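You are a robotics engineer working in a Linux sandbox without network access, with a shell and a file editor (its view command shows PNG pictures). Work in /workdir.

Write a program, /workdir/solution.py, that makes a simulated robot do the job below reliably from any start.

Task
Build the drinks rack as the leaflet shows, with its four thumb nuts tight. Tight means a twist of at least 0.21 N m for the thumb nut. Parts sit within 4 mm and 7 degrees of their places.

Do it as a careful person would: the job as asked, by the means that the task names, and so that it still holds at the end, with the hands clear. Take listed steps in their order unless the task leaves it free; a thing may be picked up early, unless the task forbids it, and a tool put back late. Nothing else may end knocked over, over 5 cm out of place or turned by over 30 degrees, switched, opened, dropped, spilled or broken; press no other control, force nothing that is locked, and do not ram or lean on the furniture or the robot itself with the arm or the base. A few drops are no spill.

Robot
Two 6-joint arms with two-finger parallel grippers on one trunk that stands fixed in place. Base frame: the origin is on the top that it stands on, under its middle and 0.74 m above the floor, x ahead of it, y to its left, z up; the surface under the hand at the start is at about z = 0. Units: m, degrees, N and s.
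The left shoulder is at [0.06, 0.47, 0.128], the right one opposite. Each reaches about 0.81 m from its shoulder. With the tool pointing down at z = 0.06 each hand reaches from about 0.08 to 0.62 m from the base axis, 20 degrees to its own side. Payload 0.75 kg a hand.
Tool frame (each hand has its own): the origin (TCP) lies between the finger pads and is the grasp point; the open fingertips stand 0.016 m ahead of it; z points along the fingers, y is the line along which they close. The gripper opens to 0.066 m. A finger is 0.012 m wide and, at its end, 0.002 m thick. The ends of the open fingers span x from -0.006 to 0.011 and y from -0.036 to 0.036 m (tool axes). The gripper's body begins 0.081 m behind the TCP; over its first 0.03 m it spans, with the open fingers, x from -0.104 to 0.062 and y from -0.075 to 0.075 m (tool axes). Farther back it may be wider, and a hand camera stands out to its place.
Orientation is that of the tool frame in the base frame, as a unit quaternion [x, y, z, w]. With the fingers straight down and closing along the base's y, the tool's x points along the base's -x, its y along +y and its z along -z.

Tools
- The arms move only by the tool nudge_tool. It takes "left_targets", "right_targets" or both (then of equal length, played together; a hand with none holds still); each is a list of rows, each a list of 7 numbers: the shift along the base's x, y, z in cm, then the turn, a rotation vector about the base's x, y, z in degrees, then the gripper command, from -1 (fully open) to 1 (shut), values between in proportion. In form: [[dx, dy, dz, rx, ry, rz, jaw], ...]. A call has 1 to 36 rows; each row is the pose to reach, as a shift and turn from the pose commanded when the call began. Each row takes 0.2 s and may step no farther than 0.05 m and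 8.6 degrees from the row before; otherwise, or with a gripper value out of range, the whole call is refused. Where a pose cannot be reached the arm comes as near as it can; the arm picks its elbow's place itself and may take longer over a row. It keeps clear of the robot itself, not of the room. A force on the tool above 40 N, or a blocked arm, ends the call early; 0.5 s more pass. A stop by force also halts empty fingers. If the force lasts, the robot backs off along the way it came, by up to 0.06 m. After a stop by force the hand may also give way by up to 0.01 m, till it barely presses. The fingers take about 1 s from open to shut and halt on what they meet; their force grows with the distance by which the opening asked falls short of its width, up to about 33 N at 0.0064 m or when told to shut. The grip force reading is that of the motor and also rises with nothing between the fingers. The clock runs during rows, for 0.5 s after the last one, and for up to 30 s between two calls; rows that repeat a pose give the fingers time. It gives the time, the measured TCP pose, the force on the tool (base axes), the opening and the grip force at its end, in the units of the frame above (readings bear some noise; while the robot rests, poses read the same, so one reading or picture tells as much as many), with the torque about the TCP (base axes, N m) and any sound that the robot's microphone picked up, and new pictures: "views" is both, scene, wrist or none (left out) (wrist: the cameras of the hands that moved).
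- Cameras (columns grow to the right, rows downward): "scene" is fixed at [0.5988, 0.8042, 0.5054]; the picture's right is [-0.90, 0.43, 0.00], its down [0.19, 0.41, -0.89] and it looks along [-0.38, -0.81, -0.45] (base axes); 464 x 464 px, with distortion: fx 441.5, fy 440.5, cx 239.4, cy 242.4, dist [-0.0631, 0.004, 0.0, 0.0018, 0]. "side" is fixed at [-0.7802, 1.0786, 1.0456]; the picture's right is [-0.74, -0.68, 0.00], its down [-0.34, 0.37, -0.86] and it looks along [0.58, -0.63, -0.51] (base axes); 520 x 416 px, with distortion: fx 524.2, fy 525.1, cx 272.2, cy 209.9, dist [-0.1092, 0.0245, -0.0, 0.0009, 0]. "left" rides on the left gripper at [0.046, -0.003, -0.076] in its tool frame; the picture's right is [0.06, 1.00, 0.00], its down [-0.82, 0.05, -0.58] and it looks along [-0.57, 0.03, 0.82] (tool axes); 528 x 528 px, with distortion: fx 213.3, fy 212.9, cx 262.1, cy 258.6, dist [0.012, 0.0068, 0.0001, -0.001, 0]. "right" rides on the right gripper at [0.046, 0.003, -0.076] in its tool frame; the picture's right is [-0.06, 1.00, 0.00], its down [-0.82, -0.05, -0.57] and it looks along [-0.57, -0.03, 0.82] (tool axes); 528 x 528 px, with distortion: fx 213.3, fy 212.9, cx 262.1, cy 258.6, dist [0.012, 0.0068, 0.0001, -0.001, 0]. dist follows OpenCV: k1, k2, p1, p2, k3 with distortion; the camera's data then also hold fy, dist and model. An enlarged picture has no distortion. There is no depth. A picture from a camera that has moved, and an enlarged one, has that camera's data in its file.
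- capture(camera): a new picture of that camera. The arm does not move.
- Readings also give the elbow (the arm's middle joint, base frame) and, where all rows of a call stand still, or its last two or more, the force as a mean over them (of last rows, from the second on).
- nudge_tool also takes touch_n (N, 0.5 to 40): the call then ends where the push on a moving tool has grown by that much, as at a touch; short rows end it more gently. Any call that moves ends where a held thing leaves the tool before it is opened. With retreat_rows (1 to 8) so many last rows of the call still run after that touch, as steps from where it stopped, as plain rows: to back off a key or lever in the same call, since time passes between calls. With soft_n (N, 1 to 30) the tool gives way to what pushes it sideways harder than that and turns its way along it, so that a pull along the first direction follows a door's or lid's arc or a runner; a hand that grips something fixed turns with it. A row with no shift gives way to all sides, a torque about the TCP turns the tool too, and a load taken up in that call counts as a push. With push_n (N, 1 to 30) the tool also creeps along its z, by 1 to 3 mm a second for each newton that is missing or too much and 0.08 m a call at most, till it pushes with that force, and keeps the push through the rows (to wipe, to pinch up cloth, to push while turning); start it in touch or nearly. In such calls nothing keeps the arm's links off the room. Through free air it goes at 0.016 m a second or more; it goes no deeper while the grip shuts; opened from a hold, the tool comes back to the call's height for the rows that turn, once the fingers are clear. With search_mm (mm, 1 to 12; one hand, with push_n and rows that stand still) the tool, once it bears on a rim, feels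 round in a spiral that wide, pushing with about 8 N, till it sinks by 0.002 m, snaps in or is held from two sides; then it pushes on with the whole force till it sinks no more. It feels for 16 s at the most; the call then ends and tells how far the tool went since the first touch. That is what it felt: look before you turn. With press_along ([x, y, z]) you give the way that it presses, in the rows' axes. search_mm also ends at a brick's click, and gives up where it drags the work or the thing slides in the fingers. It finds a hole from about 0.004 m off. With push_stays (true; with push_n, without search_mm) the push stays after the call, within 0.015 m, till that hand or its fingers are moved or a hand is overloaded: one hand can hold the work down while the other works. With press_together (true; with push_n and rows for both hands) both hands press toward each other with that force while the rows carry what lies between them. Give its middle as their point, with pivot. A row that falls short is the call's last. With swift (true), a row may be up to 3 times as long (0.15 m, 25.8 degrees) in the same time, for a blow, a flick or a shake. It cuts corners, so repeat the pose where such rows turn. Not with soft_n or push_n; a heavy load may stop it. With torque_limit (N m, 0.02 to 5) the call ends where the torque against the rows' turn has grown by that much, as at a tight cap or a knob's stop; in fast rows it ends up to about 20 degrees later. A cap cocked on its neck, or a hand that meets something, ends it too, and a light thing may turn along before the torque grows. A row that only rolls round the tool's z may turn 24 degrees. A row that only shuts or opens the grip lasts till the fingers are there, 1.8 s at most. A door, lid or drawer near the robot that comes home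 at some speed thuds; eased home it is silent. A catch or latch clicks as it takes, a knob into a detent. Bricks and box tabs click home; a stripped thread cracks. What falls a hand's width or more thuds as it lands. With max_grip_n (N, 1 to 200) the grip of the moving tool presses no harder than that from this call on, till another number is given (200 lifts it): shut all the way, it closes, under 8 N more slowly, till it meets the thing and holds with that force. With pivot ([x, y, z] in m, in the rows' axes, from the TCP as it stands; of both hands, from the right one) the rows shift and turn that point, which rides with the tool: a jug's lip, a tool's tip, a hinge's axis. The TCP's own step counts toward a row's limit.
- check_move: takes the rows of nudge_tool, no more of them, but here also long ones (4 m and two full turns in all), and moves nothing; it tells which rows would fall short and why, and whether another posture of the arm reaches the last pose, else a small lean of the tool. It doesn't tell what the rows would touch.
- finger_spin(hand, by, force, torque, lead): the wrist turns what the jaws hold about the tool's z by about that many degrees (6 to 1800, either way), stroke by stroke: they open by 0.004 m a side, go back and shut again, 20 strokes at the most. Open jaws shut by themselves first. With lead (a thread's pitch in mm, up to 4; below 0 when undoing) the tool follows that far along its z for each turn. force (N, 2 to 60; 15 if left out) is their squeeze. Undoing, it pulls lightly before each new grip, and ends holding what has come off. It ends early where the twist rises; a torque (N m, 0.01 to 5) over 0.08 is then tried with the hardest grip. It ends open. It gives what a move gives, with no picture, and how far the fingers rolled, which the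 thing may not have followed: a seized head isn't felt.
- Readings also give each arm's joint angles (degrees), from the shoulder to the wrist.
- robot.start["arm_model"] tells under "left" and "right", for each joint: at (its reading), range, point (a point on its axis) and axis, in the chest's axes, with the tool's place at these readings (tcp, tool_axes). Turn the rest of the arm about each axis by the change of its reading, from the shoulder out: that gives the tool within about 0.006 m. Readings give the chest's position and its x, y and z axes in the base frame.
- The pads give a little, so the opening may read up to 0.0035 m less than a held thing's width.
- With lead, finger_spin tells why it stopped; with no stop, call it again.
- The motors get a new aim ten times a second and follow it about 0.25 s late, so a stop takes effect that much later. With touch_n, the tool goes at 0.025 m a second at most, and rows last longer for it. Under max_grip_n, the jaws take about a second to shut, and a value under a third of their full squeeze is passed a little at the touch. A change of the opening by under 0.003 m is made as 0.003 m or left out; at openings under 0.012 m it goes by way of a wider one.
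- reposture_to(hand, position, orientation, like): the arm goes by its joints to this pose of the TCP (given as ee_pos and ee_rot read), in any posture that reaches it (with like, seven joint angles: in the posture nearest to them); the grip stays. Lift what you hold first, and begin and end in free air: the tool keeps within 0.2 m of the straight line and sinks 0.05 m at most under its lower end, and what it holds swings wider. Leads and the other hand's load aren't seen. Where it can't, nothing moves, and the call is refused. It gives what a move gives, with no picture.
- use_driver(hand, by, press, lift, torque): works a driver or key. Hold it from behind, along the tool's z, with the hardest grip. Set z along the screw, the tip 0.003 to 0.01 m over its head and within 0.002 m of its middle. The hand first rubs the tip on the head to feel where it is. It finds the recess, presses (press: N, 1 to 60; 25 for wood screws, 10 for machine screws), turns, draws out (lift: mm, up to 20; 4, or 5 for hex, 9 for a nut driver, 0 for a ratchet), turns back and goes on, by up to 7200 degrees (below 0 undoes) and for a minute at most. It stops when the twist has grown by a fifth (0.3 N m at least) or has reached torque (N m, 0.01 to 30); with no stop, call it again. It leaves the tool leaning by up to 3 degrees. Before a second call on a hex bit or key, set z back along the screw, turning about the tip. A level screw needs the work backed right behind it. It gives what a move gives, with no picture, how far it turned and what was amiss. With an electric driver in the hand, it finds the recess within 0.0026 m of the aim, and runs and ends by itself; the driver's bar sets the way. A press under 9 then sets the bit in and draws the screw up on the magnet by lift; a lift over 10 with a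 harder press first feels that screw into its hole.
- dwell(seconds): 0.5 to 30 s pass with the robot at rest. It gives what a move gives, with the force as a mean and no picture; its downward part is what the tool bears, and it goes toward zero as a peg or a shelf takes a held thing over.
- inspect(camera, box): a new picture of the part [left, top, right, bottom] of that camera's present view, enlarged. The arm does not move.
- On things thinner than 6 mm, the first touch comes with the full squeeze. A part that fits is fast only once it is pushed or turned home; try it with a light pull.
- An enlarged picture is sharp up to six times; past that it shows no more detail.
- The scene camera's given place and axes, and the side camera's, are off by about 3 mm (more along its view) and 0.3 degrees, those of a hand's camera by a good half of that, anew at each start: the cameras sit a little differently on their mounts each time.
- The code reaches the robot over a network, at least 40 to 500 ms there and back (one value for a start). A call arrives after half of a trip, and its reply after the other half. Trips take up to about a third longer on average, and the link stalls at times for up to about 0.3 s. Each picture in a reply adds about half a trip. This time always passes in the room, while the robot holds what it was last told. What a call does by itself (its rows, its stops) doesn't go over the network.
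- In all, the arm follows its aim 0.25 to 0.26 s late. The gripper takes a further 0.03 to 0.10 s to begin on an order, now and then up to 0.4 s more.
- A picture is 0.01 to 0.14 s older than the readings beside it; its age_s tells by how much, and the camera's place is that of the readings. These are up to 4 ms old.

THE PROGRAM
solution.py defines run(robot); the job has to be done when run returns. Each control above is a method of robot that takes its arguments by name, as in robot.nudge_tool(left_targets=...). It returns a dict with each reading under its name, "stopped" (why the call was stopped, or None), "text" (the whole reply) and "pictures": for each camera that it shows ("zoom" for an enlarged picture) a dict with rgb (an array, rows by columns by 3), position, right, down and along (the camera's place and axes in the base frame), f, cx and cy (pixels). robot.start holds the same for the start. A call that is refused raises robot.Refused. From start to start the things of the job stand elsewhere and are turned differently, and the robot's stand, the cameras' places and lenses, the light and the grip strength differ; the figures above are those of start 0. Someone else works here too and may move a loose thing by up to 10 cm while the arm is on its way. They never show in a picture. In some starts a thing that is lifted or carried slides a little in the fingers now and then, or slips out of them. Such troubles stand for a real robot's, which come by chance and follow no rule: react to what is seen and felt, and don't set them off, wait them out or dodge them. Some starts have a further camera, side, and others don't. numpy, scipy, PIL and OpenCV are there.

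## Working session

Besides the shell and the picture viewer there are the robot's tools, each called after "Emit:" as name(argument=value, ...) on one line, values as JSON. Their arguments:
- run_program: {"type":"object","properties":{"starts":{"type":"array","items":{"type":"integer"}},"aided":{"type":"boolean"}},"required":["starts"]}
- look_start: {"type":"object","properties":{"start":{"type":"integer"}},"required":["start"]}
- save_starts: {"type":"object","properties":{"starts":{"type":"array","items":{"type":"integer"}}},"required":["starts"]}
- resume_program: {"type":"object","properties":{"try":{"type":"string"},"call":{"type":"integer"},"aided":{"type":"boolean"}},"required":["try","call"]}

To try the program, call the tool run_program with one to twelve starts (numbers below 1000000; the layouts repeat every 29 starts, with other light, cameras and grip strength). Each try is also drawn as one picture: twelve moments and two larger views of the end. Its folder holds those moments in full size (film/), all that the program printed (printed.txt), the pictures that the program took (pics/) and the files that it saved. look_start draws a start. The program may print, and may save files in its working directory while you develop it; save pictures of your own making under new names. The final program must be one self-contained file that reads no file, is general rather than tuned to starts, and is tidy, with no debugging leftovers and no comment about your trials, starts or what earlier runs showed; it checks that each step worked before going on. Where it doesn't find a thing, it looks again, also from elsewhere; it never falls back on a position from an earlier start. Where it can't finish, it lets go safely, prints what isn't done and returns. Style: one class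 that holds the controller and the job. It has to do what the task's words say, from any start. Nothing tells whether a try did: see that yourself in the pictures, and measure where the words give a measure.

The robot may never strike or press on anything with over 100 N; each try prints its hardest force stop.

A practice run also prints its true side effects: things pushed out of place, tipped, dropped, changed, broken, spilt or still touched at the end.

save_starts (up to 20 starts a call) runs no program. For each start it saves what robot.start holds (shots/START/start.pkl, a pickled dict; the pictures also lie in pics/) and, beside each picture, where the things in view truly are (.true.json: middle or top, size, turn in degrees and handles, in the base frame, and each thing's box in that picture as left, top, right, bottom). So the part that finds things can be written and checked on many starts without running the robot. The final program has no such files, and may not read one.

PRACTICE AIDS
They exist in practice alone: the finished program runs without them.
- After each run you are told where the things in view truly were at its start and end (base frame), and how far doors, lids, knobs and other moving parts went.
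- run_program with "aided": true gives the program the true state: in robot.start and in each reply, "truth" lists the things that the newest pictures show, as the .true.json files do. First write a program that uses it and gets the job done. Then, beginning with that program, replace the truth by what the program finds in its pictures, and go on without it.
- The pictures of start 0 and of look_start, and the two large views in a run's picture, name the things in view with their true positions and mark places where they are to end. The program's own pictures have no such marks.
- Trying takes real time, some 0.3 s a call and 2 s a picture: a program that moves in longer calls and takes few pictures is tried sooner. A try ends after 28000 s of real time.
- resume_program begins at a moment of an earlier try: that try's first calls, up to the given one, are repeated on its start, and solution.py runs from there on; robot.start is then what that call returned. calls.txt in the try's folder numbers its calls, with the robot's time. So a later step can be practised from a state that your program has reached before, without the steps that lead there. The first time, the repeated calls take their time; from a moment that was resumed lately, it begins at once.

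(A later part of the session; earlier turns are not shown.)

```bash
cd /workdir; ls dev; wc -l dev/*.py; ls runs | tail -12; cat dev/head.txt; cat /tmp/common.py; cat /tmp/tail.py
```

```text
Pdeck.pkl
__pycache__
arm.py
brief.sh
build.py
cal1.py
cal2.py
cal3.py
cal4.py
cal5.py
cm.py
core.py
deckway.py
devlog.py
ed.py
explib.py
eyes.py
fake.py
fr.py
geo.py
geo2.py
geo3.py
geom.py
head.txt
job.py
kin.py
models.py
montage.py
nuts.py
ov.py
plan.py
reach.py
replay.py
rs.py
rs2.py
search.py
shapes.py
sight.py
sim.py
skills.py
slides.py
t1.py
t_.py
tab.py
tile.py
tp.py
vis.py
    21 dev/arm.py
    26 dev/build.py
    19 dev/cal1.py
    14 dev/cal2.py
    19 dev/cal3.py
    45 dev/cal4.py
     9 dev/cal5.py
    37 dev/cm.py
   347 dev/core.py
    19 dev/deckway.py
    81 dev/devlog.py
     4 dev/ed.py
    28 dev/explib.py
    18 dev/eyes.py
    22 dev/fake.py
    17 dev/fr.py
    43 dev/geo.py
     7 dev/geo2.py
     7 dev/geo3.py
   122 dev/geom.py
   187 dev/job.py
    18 dev/kin.py
    33 dev/models.py
    15 dev/montage.py
    18 dev/nuts.py
    19 dev/ov.py
   405 dev/plan.py
    43 dev/reach.py
    18 dev/replay.py
    32 dev/rs.py
    25 dev/rs2.py
   304 dev/search.py
   107 dev/shapes.py
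   182 dev/sight.py
    76 dev/sim.py
   513 dev/skills.py
    15 dev/slides.py
    18 dev/t1.py
    43 dev/t_.py
    13 dev/tab.py
    15 dev/tile.py
    26 dev/tp.py
   148 dev/vis.py
  3178 total
040_start16
041_start16
042_start16
043_start16
044_start100
044_start101
044_start102
044_start103
044_start104
044_start105
044_start106
044_start107
"""Builds the drinks rack."""

def upto(s,n):
    while (st:=next((st for st in s.steps[:n] if not st.done),None)) and st.tries<8:
        st.tries+=1
        try: s.carry_out(st)
        except s.troubles as e: s.say('TROUBLE',e); s.recover()
    s.say('RESULT',st is None); s.save(); return st is None
def release(s,arm,at,half):
    try: s.set_fingers(arm,arm.width+.012)
    except RuntimeError as t: s.say('TROUBLE',t)
    s.robot.dwell(seconds=1); s.peek(at,f'drop{s.robot.calls}',half); s.recover(); s.save()
def drop_near(s,st,off):
    st.done=False; st.thing=None
    p,th=min([(p,t) for t in s.spare([st.kind]) for p in [s.plan(t,s.goals(st))] if p is not None],key=lambda e:e[0].cost)
    if p.halt: s.carry(th,p,None); p=s.plan(th,s.goals(st))
    arm=p.take.arm; s.park(s.other(arm)); th.errand=Record(arm=arm,parent=st.parent,slot=inverse(s.where(st.parent))@p.place); s.pick(arm,th,p.take.grip)
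    s.travel(arm,s.posture(arm,s.eased(arm,pose(off)@p.place@p.take.grip.T))); s.say('DROPPING',th.kind,off); release(s,arm,(.33,.0,.1),150)
def flip_drop(s,th,place):
    here=s.where(th); kind=th.kind
    os_=[o for o in s.options(th,[here],s.grips[kind]) if o.grip.tilt>=20 and o.grip.width<.03 and s.fits(o.arm,here@o.grip.T,o.grip,s.obstacles(o.arm,[th],both=False))]
    o=max(os_,key=lambda o:o.grip.tilt-o.cost); arm=o.arm; s.park(s.other(arm)); th.errand=Record(arm=arm,parent=None,slot=here)
    s.pick(arm,th,o.grip); room=s.obstacles(arm); best=[]
    for yaw,yaw2,z,flip in product(range(0,360,20),range(0,360,30),(.04,.06,.09,.12,.16),(140,125,110,95,80)):
        P=pose((*place,z),spin(2,yaw*DEG)@spin(0,flip*DEG)@spin(2,yaw2*DEG)); q=s.posture(arm,P@o.grip.T,3*DEG)
        if q is not None and s.clearance(arm,q,room,.06,s.load(arm))>.015: best.append((z*30+awkwardness(q)*.2-flip/10,(z,flip),q))
    best.sort(key=lambda b:b[0]); s.say('DROPPING',kind,best[0][1]); s.travel(arm,best[0][2]); release(s,arm,(*place,0),70)
def upto(s,n):
    while (st:=next((st for st in s.steps[:n] if not st.done),None)) and st.tries<8:
        st.tries+=1
        try: s.carry_out(st)
        except s.troubles as e: s.say('TROUBLE',e); s.recover()
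    s.say('RESULT',st is None); s.save(); return st is None
def release(s,arm,at,half):
    try: s.set_fingers(arm,arm.width+.012)
    except RuntimeError as t: s.say('TROUBLE',t)
    s.robot.dwell(seconds=1); s.peek(at,f'drop{s.robot.calls}',half); s.recover(); s.save()
def drop_near(s,st,off):
    st.done=False; st.thing=None
    p,th=min([(p,t) for t in s.spare([st.kind]) for p in [s.plan(t,s.goals(st))] if p is not None],key=lambda e:e[0].cost)
    if p.halt: s.carry(th,p,None); p=s.plan(th,s.goals(st))
    arm=p.take.arm; s.park(s.other(arm)); th.errand=Record(arm=arm,parent=st.parent,slot=inverse(s.where(st.parent))@p.place); s.pick(arm,th,p.take.grip)
    s.travel(arm,s.posture(arm,s.eased(arm,pose(off)@p.place@p.take.grip.T))); s.say('DROPPING',th.kind,off); release(s,arm,(.33,.0,.1),150)
def flip_drop(s,th,place):
    here=s.where(th); kind=th.kind
    os_=[o for o in s.options(th,[here],s.grips[kind]) if o.grip.tilt>=20 and o.grip.width<.03 and s.fits(o.arm,here@o.grip.T,o.grip,s.obstacles(o.arm,[th],both=False))]
    o=max(os_,key=lambda o:o.grip.tilt-o.cost); arm=o.arm; s.park(s.other(arm)); th.errand=Record(arm=arm,parent=None,slot=here)
    s.pick(arm,th,o.grip); room=s.obstacles(arm); best=[]
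    for yaw,yaw2,z,flip in product(range(0,360,20),range(0,360,30),(.04,.06,.09,.12,.16),(140,125,110,95,80)):
        P=pose((*place,z),spin(2,yaw*DEG)@spin(0,flip*DEG)@spin(2,yaw2*DEG)); q=s.posture(arm,P@o.grip.T,3*DEG)
        if q is not None and s.clearance(arm,q,room,.06,s.load(arm))>.015: best.append((z*30+awkwardness(q)*.2-flip/10,(z,flip),q))
    best.sort(key=lambda b:b[0]); s.say('DROPPING',kind,best[0][1]); s.travel(arm,best[0][2]); release(s,arm,(*place,0),70)
def run(robot):
    s=resumed(X,robot,'/workdir/runs/034_start16/state384.pkl')
    try:
        upto(s,10); drop_near(s,s.steps[10],(0,.05,.044))
        if not upto(s,11): return
        drop_near(s,s.steps[11],(.004,.0,.035))
        if not upto(s,12): return
        drop_near(s,s.steps[12],(.02,-.04,.035))
        if not upto(s,13): return
        flip_drop(s,max(s.spare(['nut']),key=lambda t:t.T[1,3]),(.22,.3)); upto(s,15)
    except Exception: s.say(traceback.format_exc())
```

```bash
cd /workdir; cat dev/geom.py dev/shapes.py dev/sight.py
```

```text
from contextlib import suppress
from functools import cache
from heapq import heappop, heappush
from itertools import islice, product, takewhile, zip_longest
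from types import SimpleNamespace as Record

import cv2
import numpy as np
from scipy.spatial import ConvexHull
from scipy.spatial.distance import cdist
from scipy.spatial.transform import Rotation

MM, DEG = 1e-3, np.pi / 180
UP = np.array([0., 0., 1.])


# ---------------------------------------------------------------- poses

def unit(vectors):
    return vectors / (np.linalg.norm(vectors, axis=-1, keepdims=True) + 1e-12)


def turn(vector):
    return cv2.Rodrigues(np.asarray(vector, float))[0]


def turn_of(matrix):
    return Rotation.from_matrix(matrix[:3, :3]).as_rotvec()


def pose(place=(0, 0, 0), axes=None):
    T = np.eye(4)
    T[:3, 3] = place
    if axes is not None:
        T[:3, :3] = axes
    return T


def spin(axis, angle):
    """Rotation matrix about the x, y or z axis (0, 1, 2)."""
    R, i, j = np.eye(3), (axis + 1) % 3, (axis + 2) % 3
    R[i, i] = R[j, j] = np.cos(angle)
    R[j, i] = np.sin(angle)
    R[i, j] = -R[j, i]
    return R


def inverse(T):
    return pose(-T[:3, :3].T @ T[:3, 3], T[:3, :3].T)


def apply(T, points):
    return np.asarray(points) @ T[:3, :3].T + T[:3, 3]


def twist(step, centre=np.zeros(3)):
    """The motion that turns by step[3:] about centre and shifts by step[:3]."""
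    R = turn(step[3:])
    return pose(centre - R @ centre + step[:3], R)


def untwist(T, centre=np.zeros(3)):
    return np.r_[apply(T, centre) - centre, turn_of(T)]


def raised(T, height):
    return pose(height * UP) @ T


def pointing(yaw, tilt):
    """Tool axes with the fingers down, then leaned forward by tilt and turned by yaw."""
    return spin(2, yaw) @ spin(1, np.pi - tilt)


# ---------------------------------------------------------------- arm

UPPER_ARM, FOREARM, HAND = np.array([.0596, 0, .3]), .3, .1998
TOOL_AXES = spin(1, np.pi / 2)
JOINT_AXES = (2, 1, 1, 0, 1, 0)


def links(q):
    """Frames of the six links and of the tool, from the shoulder."""
    frames, T = [], np.eye(4)
    for offset, axis, angle in zip((0, 0, UPPER_ARM, (FOREARM, 0, 0), 0, 0), JOINT_AXES, q):
        T = T @ pose(offset, spin(axis, angle))
        frames.append(T)
    return frames + [T @ pose((HAND, 0, 0), TOOL_AXES)]


def joints_for(T):
    """Joint angles (elbow up) for a tool pose given from the shoulder, or None."""
    wrist, upper = T[:3, 3] - HAND * T[:3, 2], np.hypot(UPPER_ARM[0], UPPER_ARM[2])
    span = np.sqrt(wrist @ wrist)
    if not .1 < span < upper + FOREARM - 1e-4:
        return None
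    waist, rise = np.arctan2(wrist[1], wrist[0]), np.arcsin(wrist[2] / span)
    shoulder = (np.arcsin((upper ** 2 + span ** 2 - FOREARM ** 2) / (2 * upper * span))
                - rise - np.arctan2(UPPER_ARM[0], UPPER_ARM[2]))
    slope = np.arccos((FOREARM ** 2 + span ** 2 - upper ** 2) / (2 * FOREARM * span)) - rise
    M = (spin(2, waist) @ spin(1, slope)).T @ T[:3, :3] @ TOOL_AXES.T
    return np.array([waist, shoulder, slope - shoulder, np.arctan2(M[1, 0], -M[2, 0]),
                     np.arccos(np.clip(M[0, 0], -1, 1)), np.arctan2(M[0, 1], M[0, 2])])


def jacobian(q):
    frames = links(q)
    axes = np.array([T[:3, axis] for T, axis in zip(frames, JOINT_AXES)])
    levers = frames[6][:3, 3] - np.array([T[:3, 3] for T in frames[:6]])
    return np.c_[np.cross(axes, levers), axes].T


def gravity(q):
    """Rough torque of the arm's own weight on each joint."""
    frames = links(q)
    torque = np.zeros(6)
    for link, mass, centre in ((1, .8, (.02, 0, .226)), (2, .74, (.19, 0, 0)), (5, .8, (.09, 0, .015))):
        at = apply(frames[link], centre)
        for j in range(link + 1):
            lever, axis = at - frames[j][:3, 3], frames[j][:3, JOINT_AXES[j]]
            torque[j] += 9.81 * mass * (lever[0] * axis[1] - lever[1] * axis[0])
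    return torque
from geom import *

# ---------------------------------------------------------------- shapes (lengths in mm)

COLOURS = dict(table=(97, 115, 102), plate=(160, 161, 173), card=(163, 159, 155), wood=(145, 126, 100),
               nut=(50, 50, 50), divider=(170, 117, 124), red=(160, 72, 62), orange=(165, 110, 52),
               yellow=(178, 158, 57), green=(69, 130, 76), blue=(57, 92, 142), purple=(108, 82, 138),
               post=(150, 150, 163), sign=(175, 168, 162), wall=(88, 88, 95), stud=(120, 118, 118),
               hole=(18, 18, 18), finger=(45, 45, 45), unknown=(np.nan,) * 3)


def solid(corners, colour, rounding=0.):
    """A convex solid: its face planes, and its edges with the two faces that meet in each."""
    corners = np.asarray(corners, float) * MM
    hull = ConvexHull(corners)
    _, first, face = np.unique(np.round(hull.equations, 6) + 0., axis=0, return_index=True, return_inverse=True)
    face = face.ravel()
    edges = np.array([(*np.delete(triangle, k), face[i], face[j]) for i, triangle in enumerate(hull.simplices)
                      for k, j in enumerate(hull.neighbors[i]) if face[i] < face[j]])
    return Record(planes=hull.equations[first] * [1, 1, 1, -1], edges=corners[edges[:, :2]], faces=edges[:, 2:],
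                  colours=np.tile(COLOURS[colour], (len(first), 1)), corners=corners,
                  rounding=np.full(len(edges), rounding * MM))


def block(x, y, size_x, size_y, foot, top, colour, rounding=0.):
    return [solid([(x + a * size_x / 2, y + b * size_y / 2, z) for a in (-1, 1) for b in (-1, 1)
                   for z in (foot, top)], colour, rounding)]


def disc(x, y, width, foot, top, colour, sides=12):
    radius = width / (1 + np.cos(np.pi / sides))
    return [solid([(x + radius * np.cos(a), y + radius * np.sin(a), z)
                   for a in np.arange(sides) * 2 * np.pi / sides for z in (foot, top)], colour)]


def spokes(*drums):
    """Bars that, set down four times at 45 degrees, fill eight-sided drums (width, foot, top)."""
    return [block(0, 0, width, .42 * width, foot, top, 'unknown') for width, foot, top in drums]


def socket(x, y, size_x, size_y, foot, height, rim=1.5, chamfer=2.):
    """Four walls, 3 mm thick, with a chamfered mouth."""
    top = foot + height
    cut = ((0, foot), (0, top), (rim, top), (3, top - chamfer), (3, foot))
    return [solid([(x + a * (size_x / 2 - inset), y + b * (size_y / 2 - inset), z) for a, b in ends
                   for inset, z in cut], 'wall')
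            for ends in (((-1, -1), (-1, 1)), ((1, -1), (1, 1)), ((-1, -1), (1, -1)), ((-1, 1), (1, 1)))]


def shape(*pieces):
    """Joins pieces (lists of solids) into one shape; each piece also gives one box to keep clear of."""
    solids = [s for piece in pieces for s in piece]
    counts = [len(s.planes) for s in solids]
    first = np.cumsum([0] + counts[:-1])
    bounds = np.array([(c.min(0), c.max(0)) for c in (np.concatenate([s.corners for s in p]) for p in pieces)])
    joined = {key: np.concatenate([vars(s)[key] for s in solids])
              for key in ('planes', 'edges', 'colours', 'corners', 'rounding')}
    return Record(**joined, faces=np.concatenate([s.faces + k for s, k in zip(solids, first)]), first=first,
                  owner=np.repeat(np.arange(len(solids)), counts), boxes=bounds,
                  low=bounds[:, 0].min(0), high=bounds[:, 1].max(0))


FLOOR = 18
TAG_SLOTS = [(-63, y) for y in (86, 0, -86)]
DIVIDER_SLOTS = [(2, y) for y in (43, -43)]
CORNERS = [(56, 145), (-56, 145), (56, -145), (-56, -145)]
SIGN_SLOT = (64, 0)
TRAY_DIVIDERS = [(-110, y) for y in (78, 26, -26, -78)]
TRAY_POSTS = [(90, y) for y in (87, 29, -29, -87)]
BAYS = ([socket(*at, 19, 43, FLOOR, 8) for at in TAG_SLOTS] + [socket(*at, 87, 12, FLOOR, 12) for at in DIVIDER_SLOTS])
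POST_MARKS = [block(0, 0, *size, z, z + 10, 'nut')[0] for z in range(25, 126, 20) for size in ((20.2, 6), (6, 20.2))]
SHAPES = dict(
    clutter=shape(block(400, 0, 500, 1100, 0, 190, 'unknown')),
    heap=shape(block(0, 0, 200, 400, -400, 65, 'unknown')),
    table=shape(block(300, 0, 900, 1400, -20, 0, 'table')),
    room=shape(block(300, -680, 1600, 100, 0, 900, 'unknown'), block(750, 0, 100, 1600, 0, 900, 'unknown'),
               block(400, 900, 700, 560, 0, 150, 'unknown')),
    base=shape(block(0, 0, 150, 324, 4, FLOOR, 'plate'), *BAYS,
               *[socket(*at, 26.8, 26.8, FLOOR, 28, 1, 3) for at in CORNERS]),
    deck=shape(block(0, 0, 150, 324, FLOOR - 3, FLOOR, 'plate'), *BAYS, socket(*SIGN_SLOT, 12, 157, FLOOR, 12),
               *[block(x, 0, 3, 324, 0, FLOOR - 3, 'plate') for x in (-73.5, 73.5)],
               *[disc(*at, 7.6, FLOOR - 3.05, FLOOR + .05, 'hole') for at in CORNERS]),
    tray=shape(block(-25, 0, 290, 230, 0, 8, 'wood'), socket(0, 0, 13, 159, 8, 10),
               *[socket(*at, 89, 13, 8, 10) for at in TRAY_DIVIDERS],
               *[socket(*at, 28.8, 28.8, 8, 22, 1, 3) for at in TRAY_POSTS]),
    leaflet=shape(block(2, 0, 4, 428, 0, 306, 'card')),
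    pedestal=shape(*spokes((200, 0, 9), (132, 9, 78), (108, 78, 165))),
    housing=shape(block(-135, 0, 140, 130, 0, 58, 'unknown')),
    foot=shape(*spokes((104, 0, 46), (84, 46, 62), (66, 62, 100))),
    mast=shape(disc(0, 0, 40, 0, 800, 'unknown', 8)),
    hand=shape(block(0, 0, 56, 152, -114, -80, 'unknown'), block(-65, 0, 100, 56, -140, -88, 'unknown'),
               block(46, 0, 40, 48, -108, -66, 'unknown'), disc(0, 0, 84, -245, -114, 'unknown', 8)),
    grasp=shape(block(3, 0, 18, 76, 0, 16, 'unknown')),
    divider=shape(block(0, 0, 80, 5, 0, 50, 'divider', 1)),
    post=shape(block(0, 0, 20, 20, 0, 150, 'post', 1) + POST_MARKS, disc(0, 0, 5.8, 150, 166, 'stud', 8)),
    sign=shape(block(0, 0, 5, 150, 0, 60, 'sign', .5)),
    nut=shape(disc(0, 0, 28.3, 4, 16, 'nut', 20) + disc(0, 0, 18, 0, 4, 'nut') + disc(0, 0, 6.7, -.05, 16.05, 'hole')),
    **{colour: shape(block(0, 0, 11.6, 35.6, 0, 30, colour, 1))
       for colour in ('red', 'orange', 'yellow', 'green', 'blue', 'purple')})
KNUCKLE = [(x, y, 1) for x in (11.6, -5.8) for y in (1.3, 8.1)]
FINGER = [(KNUCKLE + [(x, y, z) for x, z in ((9, 16), (-2, 15.5)) for y in (0, 2.3)], 'finger'),
          (KNUCKLE + [(21, 5, -40), (21.5, 24, -42), (-21, 6.5, -61), (-21, 28, -61), (22, 5, -61), (22, 28, -61)],
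           'unknown'),
          ([(x, y, z) for x, z in ((20, -42), (25, -44), (28, -50), (28, -60), (18, -82), (-22, -82), (-21, -61))
            for y in (4.5, 29)], 'unknown')]
FINGERS = {side: shape(*[[solid(np.array(corners) * [1, side, 1], colour)] for corners, colour in FINGER])
           for side in (-1, 1)}
from shapes import *

# ---------------------------------------------------------------- matching shapes to pictures
# A scene is a list of (shape, pose in the camera's frame).

POINT_GAP = 6
CONTRAST = np.array([[1 / 3, 1 / 3, 1 / 3], [1.2, -1.2, 0], [.7, .7, -1.4]], np.float32).T


def project(view, points):
    return points[..., :2] / points[..., 2:] * view.f + view.centre


def rays(view, pixels):
    pixels = np.asarray(pixels, float)
    return np.concatenate([(pixels - view.centre) / view.f, np.ones(pixels.shape[:-1] + (1,))], -1)


def cast(scene, directions, up):
    """Depth, shaded colour and scene index of what each ray meets first."""
    count = len(directions)
    depth, colour, who = np.full(count, np.inf), np.full((count, 3), np.nan), np.full(count, -1)
    for k, (form, T) in enumerate(scene):
        eye, way = -T[:3, 3] @ T[:3, :3], directions @ T[:3, :3] + 1e-9
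        a, b = (form.low - 1e-4 - eye) / way, (form.high + 1e-4 - eye) / way
        near, far = np.minimum(a, b).max(1), np.maximum(a, b).min(1)
        i = np.flatnonzero((near < far) & (far > 0) & (near < depth))
        if not len(i):
            continue
        slope = (way[i] @ form.planes[:, :3].T).astype(np.float32)
        slope[slope == 0] = 1e-12
        reach = (form.planes[:, 3] - form.planes[:, :3] @ eye).astype(np.float32) / slope
        entry = np.where(slope < 0, reach, -np.inf)
        near = np.maximum.reduceat(entry, form.first, 1)
        far = np.minimum.reduceat(np.where(slope < 0, np.inf, reach), form.first, 1)
        near[(near > far) | (near <= 0)] = np.inf
        hit = near.min(1) < depth[i]
        face = np.where(form.owner == near[hit].argmin(1)[:, None], entry[hit], -np.inf).argmax(1)
        light = .6 + .4 * np.clip(form.planes[face, :3] @ (up @ T[:3, :3]), 0, 1)
        depth[i[hit]], colour[i[hit]], who[i[hit]] = near[hit].min(1), form.colours[face] * light[:, None], k
    return depth, colour, who


def outline(view, scene, which, most=2400):
    """Points on the edges of the shapes `which` that should show, with the contrast expected across each."""
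    found = []
    for k in which:
        form, T = scene[k]
        front = (form.planes[:, :3] @ (-T[:3, 3] @ T[:3, :3]) > form.planes[:, 3])[form.faces]
        normals = form.planes[form.faces, :3] @ T[:3, :3].T
        bend = (normals[:, 0] * normals[:, 1]).sum(1)
        shown = front.any(1) & (~front.all(1) | (bend < .85))
        ends, crease, corner = apply(T, form.edges[shown]), front.all(1)[shown], normals[shown].sum(1)
        run = ends[:, 1] - ends[:, 0]
        outward = unit(np.where(crease[:, None], corner, np.cross(ends[:, 0], run)))
        outward *= np.sign((outward * corner).sum(1))[:, None]
        inset = form.rounding[shown, None] * (outward - corner / (1 + bend[shown, None]))
        count = np.linalg.norm(run, axis=1) * view.f / np.maximum(ends[:, :, 2].mean(1), .05) / POINT_GAP
        count = np.clip(count, 1, 150).astype(int)
        j = np.repeat(np.arange(len(ends)), count)
        share = (np.arange(count.sum()) - np.repeat(np.cumsum(count) - count, count) + .5) / count[j]
        found.append(np.c_[ends[j, 0] + share[:, None] * run[j], run[j], inset[j], crease[j], np.full(len(j), k)])
    found = np.concatenate(found)
    found = found[found[:, 2] > .02]
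    pixels = project(view, found[:, :3])
    inside = np.flatnonzero(((pixels > 3) & (pixels < view.size - 4)).all(1))
    inside = inside[np.linspace(0, len(inside) - 1, min(len(inside), most)).astype(int)]
    points, run, inset, crease, owner = np.split(found[inside], [3, 6, 9, 10], 1)
    pixels = pixels[inside]
    across = unit((project(view, points + 1e-3 * run) - pixels)[:, ::-1] * [-1, 1])
    depth, colour, who = cast(scene, rays(view, np.r_[pixels - 1.5 * across, pixels + 1.5 * across, pixels]), view.up)
    before, after, _ = np.log(colour.reshape(3, -1, 3) + 8)
    change = (after - before) @ CONTRAST
    strength = np.linalg.norm(change, axis=1)
    keep = ((depth.reshape(3, -1)[2] > points[:, 2] - 5e-4) & (strength > .15)
            & (who.reshape(3, -1)[:2] == owner[:, 0]).any(0))
    points = (points + inset)[keep]
    return Record(points=points, pixels=project(view, points), across=across[keep], change=unit(change[keep]),
                  strength=np.maximum(strength[keep], .25), crease=crease[keep, 0] > 0)


def edge_peaks(view, edge, reach):
    """Offsets and weights of the matching colour steps across each outline point."""
    steps = np.arange(-reach - 3, reach + 4)
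    along, profile = edge.across[:, ::-1] * [1, -1], 0
    for k in range(-2, 3):
        at = ((edge.pixels + k * along)[:, None] + steps[:, None] * edge.across[:, None]).astype(np.float32)
        profile = profile + cv2.remap(view.image, at[..., 0], at[..., 1], cv2.INTER_LINEAR,
                                      borderMode=cv2.BORDER_REPLICATE)
    rise = 2 * (profile[:, 3:-1] - profile[:, 1:-3]) / (profile[:, 4:] + profile[:, :-4])
    rise = np.einsum('psc,pc->ps', rise, edge.change @ CONTRAST.T)
    rise = np.maximum(rise, -rise * np.where(edge.crease, .7, .25)[:, None])
    a, b, c = rise[:, :-2], rise[:, 1:-1], rise[:, 2:]
    offset = steps[3:-3] + np.clip(.5 * (a - c) / np.minimum(a - 2 * b + c, -1e-6), -.5, .5)
    return offset, np.where((b >= a) & (b > c) & (b > .05), np.minimum(b / (.4 * edge.strength[:, None]), 1), 0)


def slide(view, edge, centre, doubt):
    """The likeliest pixels of the outline: each of a few bendings that doubt allows is slid over the picture."""
    root = np.linalg.cholesky(doubt)
    motion = image_motion(view, edge.points, centre) @ root
    shift = motion.mean(0)
    reach = float(np.clip(3 * np.linalg.norm(shift, axis=1).max(), 6, 110))
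    stride = max(1, round(reach / 18))
    _, sizes, modes = np.linalg.svd((motion - shift).reshape(-1, 6) / np.sqrt(len(motion)), full_matrices=False)
    counts = np.minimum((sizes[:2] / max(stride, 1.5)).astype(int), (3, 2))
    image = np.log(cv2.GaussianBlur(view.image, (0, 0), .7 * stride + .3)[::stride, ::stride]) @ CONTRAST
    reach = int(reach / stride)
    pad = reach + 40
    slopes = np.pad(np.dstack([cv2.Sobel(image, -1, 1, 0, scale=.25), cv2.Sobel(image, -1, 0, 1, scale=.25)]),
                    ((pad, pad), (pad, pad), (0, 0)))
    some = np.linspace(0, len(edge.pixels) - 1, min(len(edge.pixels), 150)).astype(int)
    weights = (np.c_[edge.change * edge.across[:, :1], edge.change * edge.across[:, 1:]]
               / (.25 * edge.strength[:, None]))[some].astype(np.float32)
    against = np.where(edge.crease[some], .6, -.3).astype(np.float32)
    moves = stride * np.dstack(np.meshgrid(*[np.arange(-reach, reach + 1)] * 2))
    spread = np.linalg.inv(shift @ shift.T + 9 * np.eye(2))
    places = []
    for amounts in product(*[np.arange(-n, n + 1) * 2.6 / (n + .5) for n in counts]):
        pixels = project(view, apply(twist(root @ (amounts @ modes[:2]), centre), edge.points))
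        cells = np.clip(np.round(pixels[some] / stride).astype(int) + pad, reach, len(slopes) - reach - 1)
        score = np.array([slopes[y - reach:y + reach + 1, x - reach:x + reach + 1] @ w
                          for (x, y), w in zip(cells, weights)]).clip(-1, 1)
        score = np.where(score > 0, score, -score * against[:, None, None]).mean(0)
        score -= .012 * (((moves @ spread) * moves).sum(2) + np.dot(amounts, amounts))
        best = np.unravel_index(score.argmax(), score.shape)
        places.append((score[best], pixels + moves[best]))
    return [pixels for _, pixels in sorted(places, key=lambda place: -place[0])[:4]]


def image_motion(view, points, centre):
    """How the pixels of points change with a twist about centre."""
    J = np.zeros((len(points), 2, 3))
    J[:, 0, 0] = J[:, 1, 1] = 1
    J[:, :, 2] = -points[:, :2] / points[:, 2:]
    J *= view.f / points[:, 2, None, None]
    return np.concatenate([J, np.cross((points - centre)[:, None], J)], 2)


def match(view, scene, which, centre, doubt):
    """The twist about centre, of covariance doubt, that lays the shapes `which` on the picture.

    Also gives the information that the picture holds on it, and the share of the outline that was found."""
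    prior, first = np.linalg.inv(doubt), outline(view, scene, which)
    best = Record(step=np.zeros(6), information=0 * prior, score=0., count=len(first.points), edge=first)
    if best.count < 12:
        return best
    J = image_motion(view, first.points, centre)
    reach = 3 * np.sqrt(np.einsum('pia,ab,pib->pi', J, doubt, J).mean(0).max())
    for goal in slide(view, first, centre, doubt) + [None] if reach > 8 else [None]:
        M, edge = np.eye(4), first
        for _ in range(3 * (goal is not None)):
            points = apply(M, first.points)
            J = image_motion(view, points, centre).reshape(-1, 6)
            pull = J.T @ (goal - project(view, points)).ravel() / len(points) - prior @ untwist(M, centre)
            M = twist(np.linalg.solve(J.T @ J / len(points) + prior, pull), centre) @ M
        for stage, widths in enumerate(((6, 4, 2.5) if reach > 8 else (4, 2.5), (2, 1.3, .8))):
            if stage or goal is not None:
                edge = outline(view, [(form, M @ T if k in which else T) for k, (form, T) in enumerate(scene)], which)
            if len(edge.points) < 12:
                break
            rest, each = apply(inverse(M), edge.points), np.arange(len(edge.points))
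            offset, quality = edge_peaks(view, edge, int(3 * widths[0]) + 1)
            for width in np.repeat(widths, 3):
                points = apply(M, rest)
                miss = offset - ((project(view, points) - edge.pixels) * edge.across).sum(1)[:, None]
                weight = quality / (1 + (miss / width) ** 2 / 2) ** 2
                miss, weight = miss[each, weight.argmax(1)], weight.max(1)
                J = (image_motion(view, points, centre) * edge.across[:, :, None]).sum(1)
                scaled = weight / (max(width, 1) ** 2 * max(1, len(weight) / 100))
                information = J.T @ (scaled[:, None] * J)
                pull = J.T @ (scaled * miss) - prior @ untwist(M, centre)
                M = twist(np.linalg.solve(information + prior, pull), centre) @ M
        else:
            edge.found = (np.abs(miss) < max(1.2, .35 * MM * view.f / points[:, 2].mean())) & (weight > .1)
            edge.at = project(view, apply(M, rest))
            if edge.found.mean() > best.score:
                best = Record(step=untwist(M, centre), information=information, score=edge.found.mean(),
                              count=len(miss), edge=edge)
            if best.score > .8:
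                break
    return best
```

```bash
cd /workdir; cat dev/core.py
```

```text
from sight import *

# ---------------------------------------------------------------- the arms' figures

JOINT_LOW = np.array([-150, -60, -69, -140, 14, -168]) * DEG
JOINT_HIGH = np.array([150, 66, 80, 140, 122, 168]) * DEG
STIFFNESS = np.array([43, 265, 227, 10.4, 37, 10.4])
FULL_OPEN = .066
# What is estimated for each arm: joint offsets, the stand's place, the camera's mount, and
# joint offsets that hold only near the present posture.
OFFSET, STAND, MOUNT, LOCAL = slice(0, 6), slice(6, 12), slice(12, 18), slice(18, 24)
ARM_DOUBT = np.r_[np.array([1, 1, 1, 2.5, 2.5, 2.5]) * DEG, [5 * MM, 4 * MM, 2 * MM], [.35 * DEG] * 3,
                  [2 * MM] * 3, [.2 * DEG] * 3, np.array([.04, .04, .05, .12, .12, .12]) * DEG]
# A joint trails its command by: bias + direction * (friction + rubbing * |torque|) + give * torque.
TRAIL = np.array([[0, .26, 0, 0], [0, .15, .08, 0], [0, .35, 0, 0], [0, .13, 0, 0], [0, .1, 0, 0], [0, .28, 0, 0]]) * DEG
TRAIL_DOUBT = np.array([[.1, .1, 0, 0], [.6, .12, .03, .15], [.5, .1, 0, .1], [.3, .06, 0, 1], [.3, .06, 0, .6],
                        [.1, .1, 0, 0]]) * DEG


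def doubts(across, height, tilt, yaw):
    """Standard deviations of a pose, given in mm and degrees."""
    return np.array([across * MM, across * MM, height * MM, tilt * DEG, tilt * DEG, yaw * DEG])


def middle_of(thing):
    return (thing.shape.low + thing.shape.high) / 2


def carry_over(T, centre):
    """Turns a small twist in the frame T into a twist about centre in the outer frame."""
    R, A = T[:3, :3], np.zeros((6, 6))
    A[:3, :3] = A[3:, 3:] = R
    A[:3, 3:] = np.cross(R.T, centre - T[:3, 3]).T
    return A


class Core:
    def wake_up(self, robot):
        self.robot = robot
        self.everything, self.caution = [], 0
        self.doubt = np.zeros((0, 0))
        self.left, self.right = self.arms = [self.new_arm(name) for name in ('left', 'right')]
        self.take_readings(robot.start)
        for arm in self.arms:
            picture = robot.start['pictures'][arm.name]
            arm.mount = inverse(pose(arm.shoulder) @ links(arm.q)[6]) @ self.camera_pose(picture)
            arm.lens = Record(f=picture['f'], centre=np.array([picture['cx'], picture['cy']]),
                              size=len(picture['rgb']))
            arm.seen_at = arm.q

    def log(self, *a):
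        pass

    # ------------------------------------------------------------ what is believed

    def new_states(self, deviations):
        start = len(self.doubt)
        self.doubt = np.pad(self.doubt, (0, len(deviations)))
        self.doubt[start:, start:] = np.diag(deviations ** 2)
        return np.arange(start, len(self.doubt))

    def new_arm(self, name):
        start = self.robot.start
        shoulder = np.add(start['chest position'], start['arm_model'][name]['point'][1])
        return Record(name=name, kind='arm', shoulder=shoulder, shape=SHAPES['grasp'], T=None, aim=None, rest=None, lost=True,
                      errors=np.zeros(len(ARM_DOUBT)), states=self.new_states(ARM_DOUBT), opening=FULL_OPEN,
                      fingers_seen=False, casts=[], idle=[.07], trail=TRAIL.copy(),
                      trail_doubt=np.array([np.diag(row ** 2) for row in TRAIL_DOUBT]))

    def new_thing(self, kind, T=None, deviations=np.zeros(6), parent=None):
        thing = Record(kind=kind, shape=SHAPES[kind], states=self.new_states(np.zeros(6)), parent=None, T=None,
                       last=None, errand=None, fallen=False)
        self.everything.append(thing)
        if T is not None:
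            self.believe(thing, T, deviations, parent)
        return thing

    @property
    def things(self):
        """The things whose place is known."""
        return [thing for thing in self.everything if self.known(thing)]

    def known(self, thing):
        return thing is None or thing.kind == 'arm' or thing.T is not None and self.known(thing.parent)

    def believe(self, thing, T, deviations, parent=None, frame=None):
        """Sets a thing at T in its parent, forgetting what was known of its pose."""
        thing.T, thing.parent = T, parent
        self.doubt[thing.states] = self.doubt[:, thing.states] = 0
        self.loosen(thing, deviations, frame)

    def loosen(self, thing, deviations, frame=None):
        """Adds to the doubt on a thing's pose; the deviations hold in frame (the parent's axes at the thing)."""
        A = carry_over(inverse(thing.T) @ (pose(thing.T[:3, 3]) if frame is None else frame), np.zeros(3))
        self.doubt[np.ix_(thing.states, thing.states)] += A * deviations ** 2 @ A.T

    def lose(self, thing, fallen=False):
        thing.last, thing.T, thing.parent = self.where(thing), None, None
        thing.fallen |= bool(fallen)

    def held(self, arm):
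        return next((thing for thing in self.things if thing.parent is arm), None)

    @staticmethod
    def holds(arm):
        return max(arm.grip.width - 4.5 * MM, MM) < arm.width < arm.grip.width + 3 * MM

    def where(self, thing):
        if thing is None:
            return np.eye(4)
        return self.frames(thing, thing.q)[6] if thing.kind == 'arm' else self.where(thing.parent) @ thing.T

    def family(self, thing):
        """The thing with all that stands on it, or an arm with what it holds."""
        return [thing] + [t for child in self.things if child.parent is thing for t in self.family(child)]

    def stand(self, arm):
        return pose(arm.shoulder) @ twist(arm.errors[STAND])

    def frames(self, arm, q):
        """Where the links and the tool truly are when the joints read q."""
        return self.stand(arm) @ np.array(links(q + arm.errors[OFFSET] + arm.errors[LOCAL]))

    def posture(self, arm, T, margin=0.):
        """The joint readings that truly bring the tool to T, or None if it is out of reach."""
        q = joints_for(inverse(self.stand(arm)) @ T)
        if q is not None:
            q = q - arm.errors[OFFSET] - arm.errors[LOCAL]
            if (q > JOINT_LOW + margin).all() and (q < JOINT_HIGH - margin).all():
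                return q
        return None

    def sensitivity(self, thing, centre):
        """How a thing or a tool moves (a twist about centre) with each of the estimated figures."""
        J = np.zeros((6, len(self.doubt)))
        while thing is not None and thing.kind != 'arm':
            J[:, thing.states] = carry_over(self.where(thing), centre)
            thing = thing.parent
        if thing is not None:
            joints = np.array([carry_over(T, centre)[:, 3 + axis]
                               for T, axis in zip(self.frames(thing, thing.q), JOINT_AXES)]).T
            J[:, thing.states[OFFSET]] = J[:, thing.states[LOCAL]] = joints
            J[:, thing.states[STAND]] = carry_over(self.stand(thing), centre)
        return J

    # ------------------------------------------------------------ seeing

    @staticmethod
    def camera_pose(picture):
        U, _, V = np.linalg.svd(np.c_[picture['right'], picture['down'], picture['along']])
        return pose(picture['position'], U @ V)

    def camera(self, arm, tool=None):
        return (self.where(arm) if tool is None else tool) @ arm.mount @ twist(arm.errors[MOUNT])

    def photograph(self, arm, points=None, border=.012):
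        """A picture of the hand's camera, enlarged to show the given points."""
        size = arm.lens.size
        box = [0, 0, size, size]
        if points is not None:
            points = apply(inverse(self.camera(arm)), points)
            points[:, 2] = np.maximum(points[:, 2], .02)
            pixels, extra = project(arm.lens, points), arm.lens.f * border / points[:, 2:]
            low, high = np.clip((pixels - extra).min(0), 0, size), np.clip((pixels + extra).max(0), 0, size)
            side = int(np.clip((high - low).max(), size / 4, size))
            corner = np.clip((low + high - side) / 2, 0, size - side).astype(int)
            box = [*corner.tolist(), *(corner + side).tolist()]
        picture = self.robot.inspect(camera=arm.name, box=box)['pictures']['zoom']
        q = joints_for(pose(-arm.shoulder) @ self.camera_pose(picture) @ inverse(arm.mount))
        arm.q = arm.q if q is None else q
        for each in self.arms:
            self.fade(each)
        view = Record(arm=arm, f=picture['f'], centre=np.array([picture['cx'], picture['cy']]),
                      size=np.array(picture['rgb'].shape[1::-1]), up=self.camera(arm)[2, :3],
                      image=cv2.GaussianBlur(picture['rgb'].astype(np.float32), (0, 0), .6) + 8)
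        self.log('picture', view, picture)
        return view

    def fade(self, arm):
        """Forgets the local joint offsets as far as the arm has moved since the last picture."""
        keep, local = np.exp(-np.abs(arm.q - arm.seen_at).sum() / .5), arm.states[LOCAL]
        arm.seen_at = arm.q
        arm.errors[LOCAL] *= keep
        self.doubt[local] *= keep
        self.doubt[:, local] *= keep
        self.doubt[local, local] += (1 - keep ** 2) * ARM_DOUBT[LOCAL] ** 2

    def other(self, arm):
        return self.right if arm is self.left else self.left

    def scene(self, arm, tool=None):
        """All known shapes in the frame of this hand's camera: the things first, then its own fingers."""
        other, tool = self.other(arm), self.where(arm) if tool is None else tool
        shapes = [(thing.shape, self.where(thing)) for thing in self.things]
        shapes += [(FINGERS[side], T @ pose((0, side * hand.width / 2, 0)))
                   for hand, T in ((arm, tool), (other, self.where(other))) for side in (-1, 1)]
        shapes += [(SHAPES['table'], np.eye(4)), (SHAPES['hand'], self.where(other))]
        to_camera = inverse(self.camera(arm, tool))
        return [(form, to_camera @ T) for form, T in shapes]

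    def compare(self, view, thing):
        """Matches a thing with what stands on it, or the hand's own fingertips, to the picture."""
        arm, camera = view.arm, self.camera(view.arm)
        centre = apply(self.where(thing), middle_of(thing))
        J = self.sensitivity(thing, centre) - self.sensitivity(arm, centre)
        J[:, arm.states[MOUNT]] -= carry_over(camera, centre)
        J = carry_over(pose(axes=camera[:3, :3].T), np.zeros(3)) @ J
        doubt = J @ self.doubt @ J.T + np.diag(doubts(.15, .25, .08, .08) ** 2)
        group = self.family(thing)
        which = [k for k, t in enumerate(self.things + [arm, arm]) if any(t is member for member in group)]
        fit = match(view, self.scene(arm), which, apply(inverse(camera), centre), doubt)
        fit.J, fit.doubt, fit.T = J, doubt, thing.T
        fit.surprise = np.sqrt(fit.step @ np.linalg.solve(doubt, fit.step))
        return fit

    def accept(self, fit):
        """Corrects all beliefs by a match."""
        prior = np.linalg.inv(fit.doubt)
        gain = self.doubt @ fit.J.T @ prior
        self.doubt -= gain @ (fit.doubt - np.linalg.inv(fit.information + prior)) @ gain.T
        self.doubt = (self.doubt + self.doubt.T) / 2
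        change = gain @ fit.step
        for arm in self.arms:
            arm.errors += change[arm.states]
        for thing in self.things:
            thing.T = thing.T @ twist(change[thing.states])

    def measure(self, view, thing, guesses=(), least=.6, count=12, enough=1.):
        """Looks for a thing where it is believed to be, and at the guesses. True if the picture shows it."""
        believed, best, thing.astray = thing.T, None, True
        for thing.T in (believed, *guesses):
            fit = self.compare(view, thing)
            fit.good = fit.score > least and fit.count >= count and fit.surprise < 6
            thing.astray &= fit.score < .35 and fit.count >= count
            self.log('measure', view, thing, fit)
            if fit.good and (best is None or fit.score > best.score + .02):
                best = fit
                if fit.score > enough:
                    break
        thing.T = believed if best is None else best.T
        if best is not None:
            self.accept(best)
        return best is not None

    # ------------------------------------------------------------ moving

    def take_readings(self, reply):
        for arm in self.arms:
            axes = Rotation.from_quat(reply[arm.name + '_ee_rot']).as_matrix()
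            q = joints_for(pose(np.array(reply[arm.name + '_ee_pos']) - arm.shoulder, axes))
            arm.q = arm.q if q is None else q
            arm.width = reply[arm.name + '_gripper_width']
            arm.squeeze = reply[arm.name + '_finger_force']
        self.reply = reply

    def reposture(self, arm, q):
        """Goes to q by an absolute command, after which the commanded pose is known again."""
        T = pose(arm.shoulder) @ links(q)[6]
        mirror = -1 if arm is self.left else 1
        like = np.array([mirror * q[0], q[1], 0, q[2] + np.pi / 2, mirror * q[3], q[4], mirror * q[5]]) / DEG
        self.take_readings(self.robot.reposture_to(
            hand=arm.name, position=T[:3, 3].tolist(), orientation=Rotation.from_matrix(T[:3, :3]).as_quat().tolist(),
            like=like.tolist()))
        arm.aim, arm.rest, arm.lost = q, q, False

    @staticmethod
    def trail_terms(q, direction):
        torque = gravity(q)
        return np.c_[np.ones(6), direction, direction * np.abs(torque), torque - [0, 3, 3.8, 0, 0, 0]]

    def resting_aim(self, arm, q=None):
        """The command that holds the arm at q, or where it is, with no joint straining against its friction."""
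        q = arm.q if q is None else q
        return q + (arm.trail * self.trail_terms(q, np.zeros(6))).sum(1)

    @staticmethod
    def targets(origin, postures, opening):
        """Rows for the robot's tools: the shifts and turns from the posture origin to the postures."""
        origin = links(origin)[6]
        return [[*(100 * (T - origin)[:3, 3]).tolist(), *(turn_of(T @ inverse(origin)) / DEG).tolist(),
                 1 - 2 * opening / FULL_OPEN] for T in (links(q)[6] for q in postures)]

    def play(self, arm, aims, **options):
        """Sends the commanded postures as rows. False if the arm was stopped on its way."""
        if arm.aim is None:
            arm.aim, arm.lost = self.resting_aim(arm), True
        rows, last = [], arm.aim
        for aim in aims:
            count, widest = 1, 8 * DEG if (aim - last)[:5].any() else 22 * DEG
            while True:
                poses = [links(last + (aim - last) * k / count)[6] for k in range(count + 1)]
                steps = np.array([np.r_[(b - a)[:3, 3], turn_of(b @ inverse(a))] for a, b in zip(poses, poses[1:])])
                size = max(np.linalg.norm(steps[:, :3], axis=1).max() / .045,
                           np.linalg.norm(steps[:, 3:], axis=1).max() / widest)
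                if size < 1:
                    break
                count = int(count * size) + 1
            rows += [last + (aim - last) * (k + 1) / count for k in range(count)]
            last = aim
        while rows:
            targets = list(takewhile(lambda row: np.linalg.norm(row[3:6]) < 160,
                                     self.targets(arm.aim, rows[:36], arm.opening)))
            reply = self.robot.nudge_tool(**{arm.name + '_targets': targets}, views='none', **options)
            self.take_readings(reply)
            arm.aim, rows = rows[len(targets) - 1], rows[len(targets):]
            self.log('reply', arm, reply)
            arm.stop = reply['stopped'] or ('out of reach' if 'out of reach' in reply['text'] else '')
            if "robot's body" in reply['text']:
                self.caution = min(self.caution + 3 * MM, 15 * MM)
            if arm.stop:
                arm.aim = None
                self.take_readings(self.robot.dwell(seconds=1))
                arm.rest = self.resting_aim(arm)
            thing = self.held(arm)
            if thing is not None and not self.holds(arm):
                self.lose(thing, fallen=True)
                raise RuntimeError(f'the {thing.kind} slipped out of the fingers')
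            if arm.stop:
                return False
        return True

    def follow(self, arm, path, push=None, free=True):
        """Moves through the postures of path, leading each joint by what it is expected to trail.

        With push, the tool presses with that force at the end."""
        start, last, aims, direction = arm.q, arm.q, [], np.zeros(6)
        for q in path:
            direction = np.clip(direction + (q - last) / (.04 * DEG), -1, 1)
            terms, last = self.trail_terms(q, direction), q
            aims.append(q + (arm.trail * terms).sum(1))
        if push is not None:
            lead = jacobian(last)[:3].T @ push / STIFFNESS
            aims += [aims[-1] + lead * share for share in (.5, 1, 1)]
        arm.rest = self.resting_aim(arm, last)
        if not self.play(arm, aims):
            return False
        if push is not None:
            arm.rest = self.resting_aim(arm)
        elif free:
            self.log('trail', arm, last, direction)
            for j in np.flatnonzero(np.abs(direction) == 1):
                doubt = arm.trail_doubt[j]
                doubt[0, 0] += (.04 * DEG) ** 2 + (.25 * DEG) ** 2 * min(np.abs(last - start).sum(), 1)
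                gain = doubt @ terms[j] / (terms[j] @ doubt @ terms[j] + (.1 * DEG) ** 2)
                arm.trail[j] += gain * np.clip(last[j] - arm.q[j], -3 * DEG, 3 * DEG)
                doubt -= np.outer(gain, terms[j] @ doubt)
        return True
```

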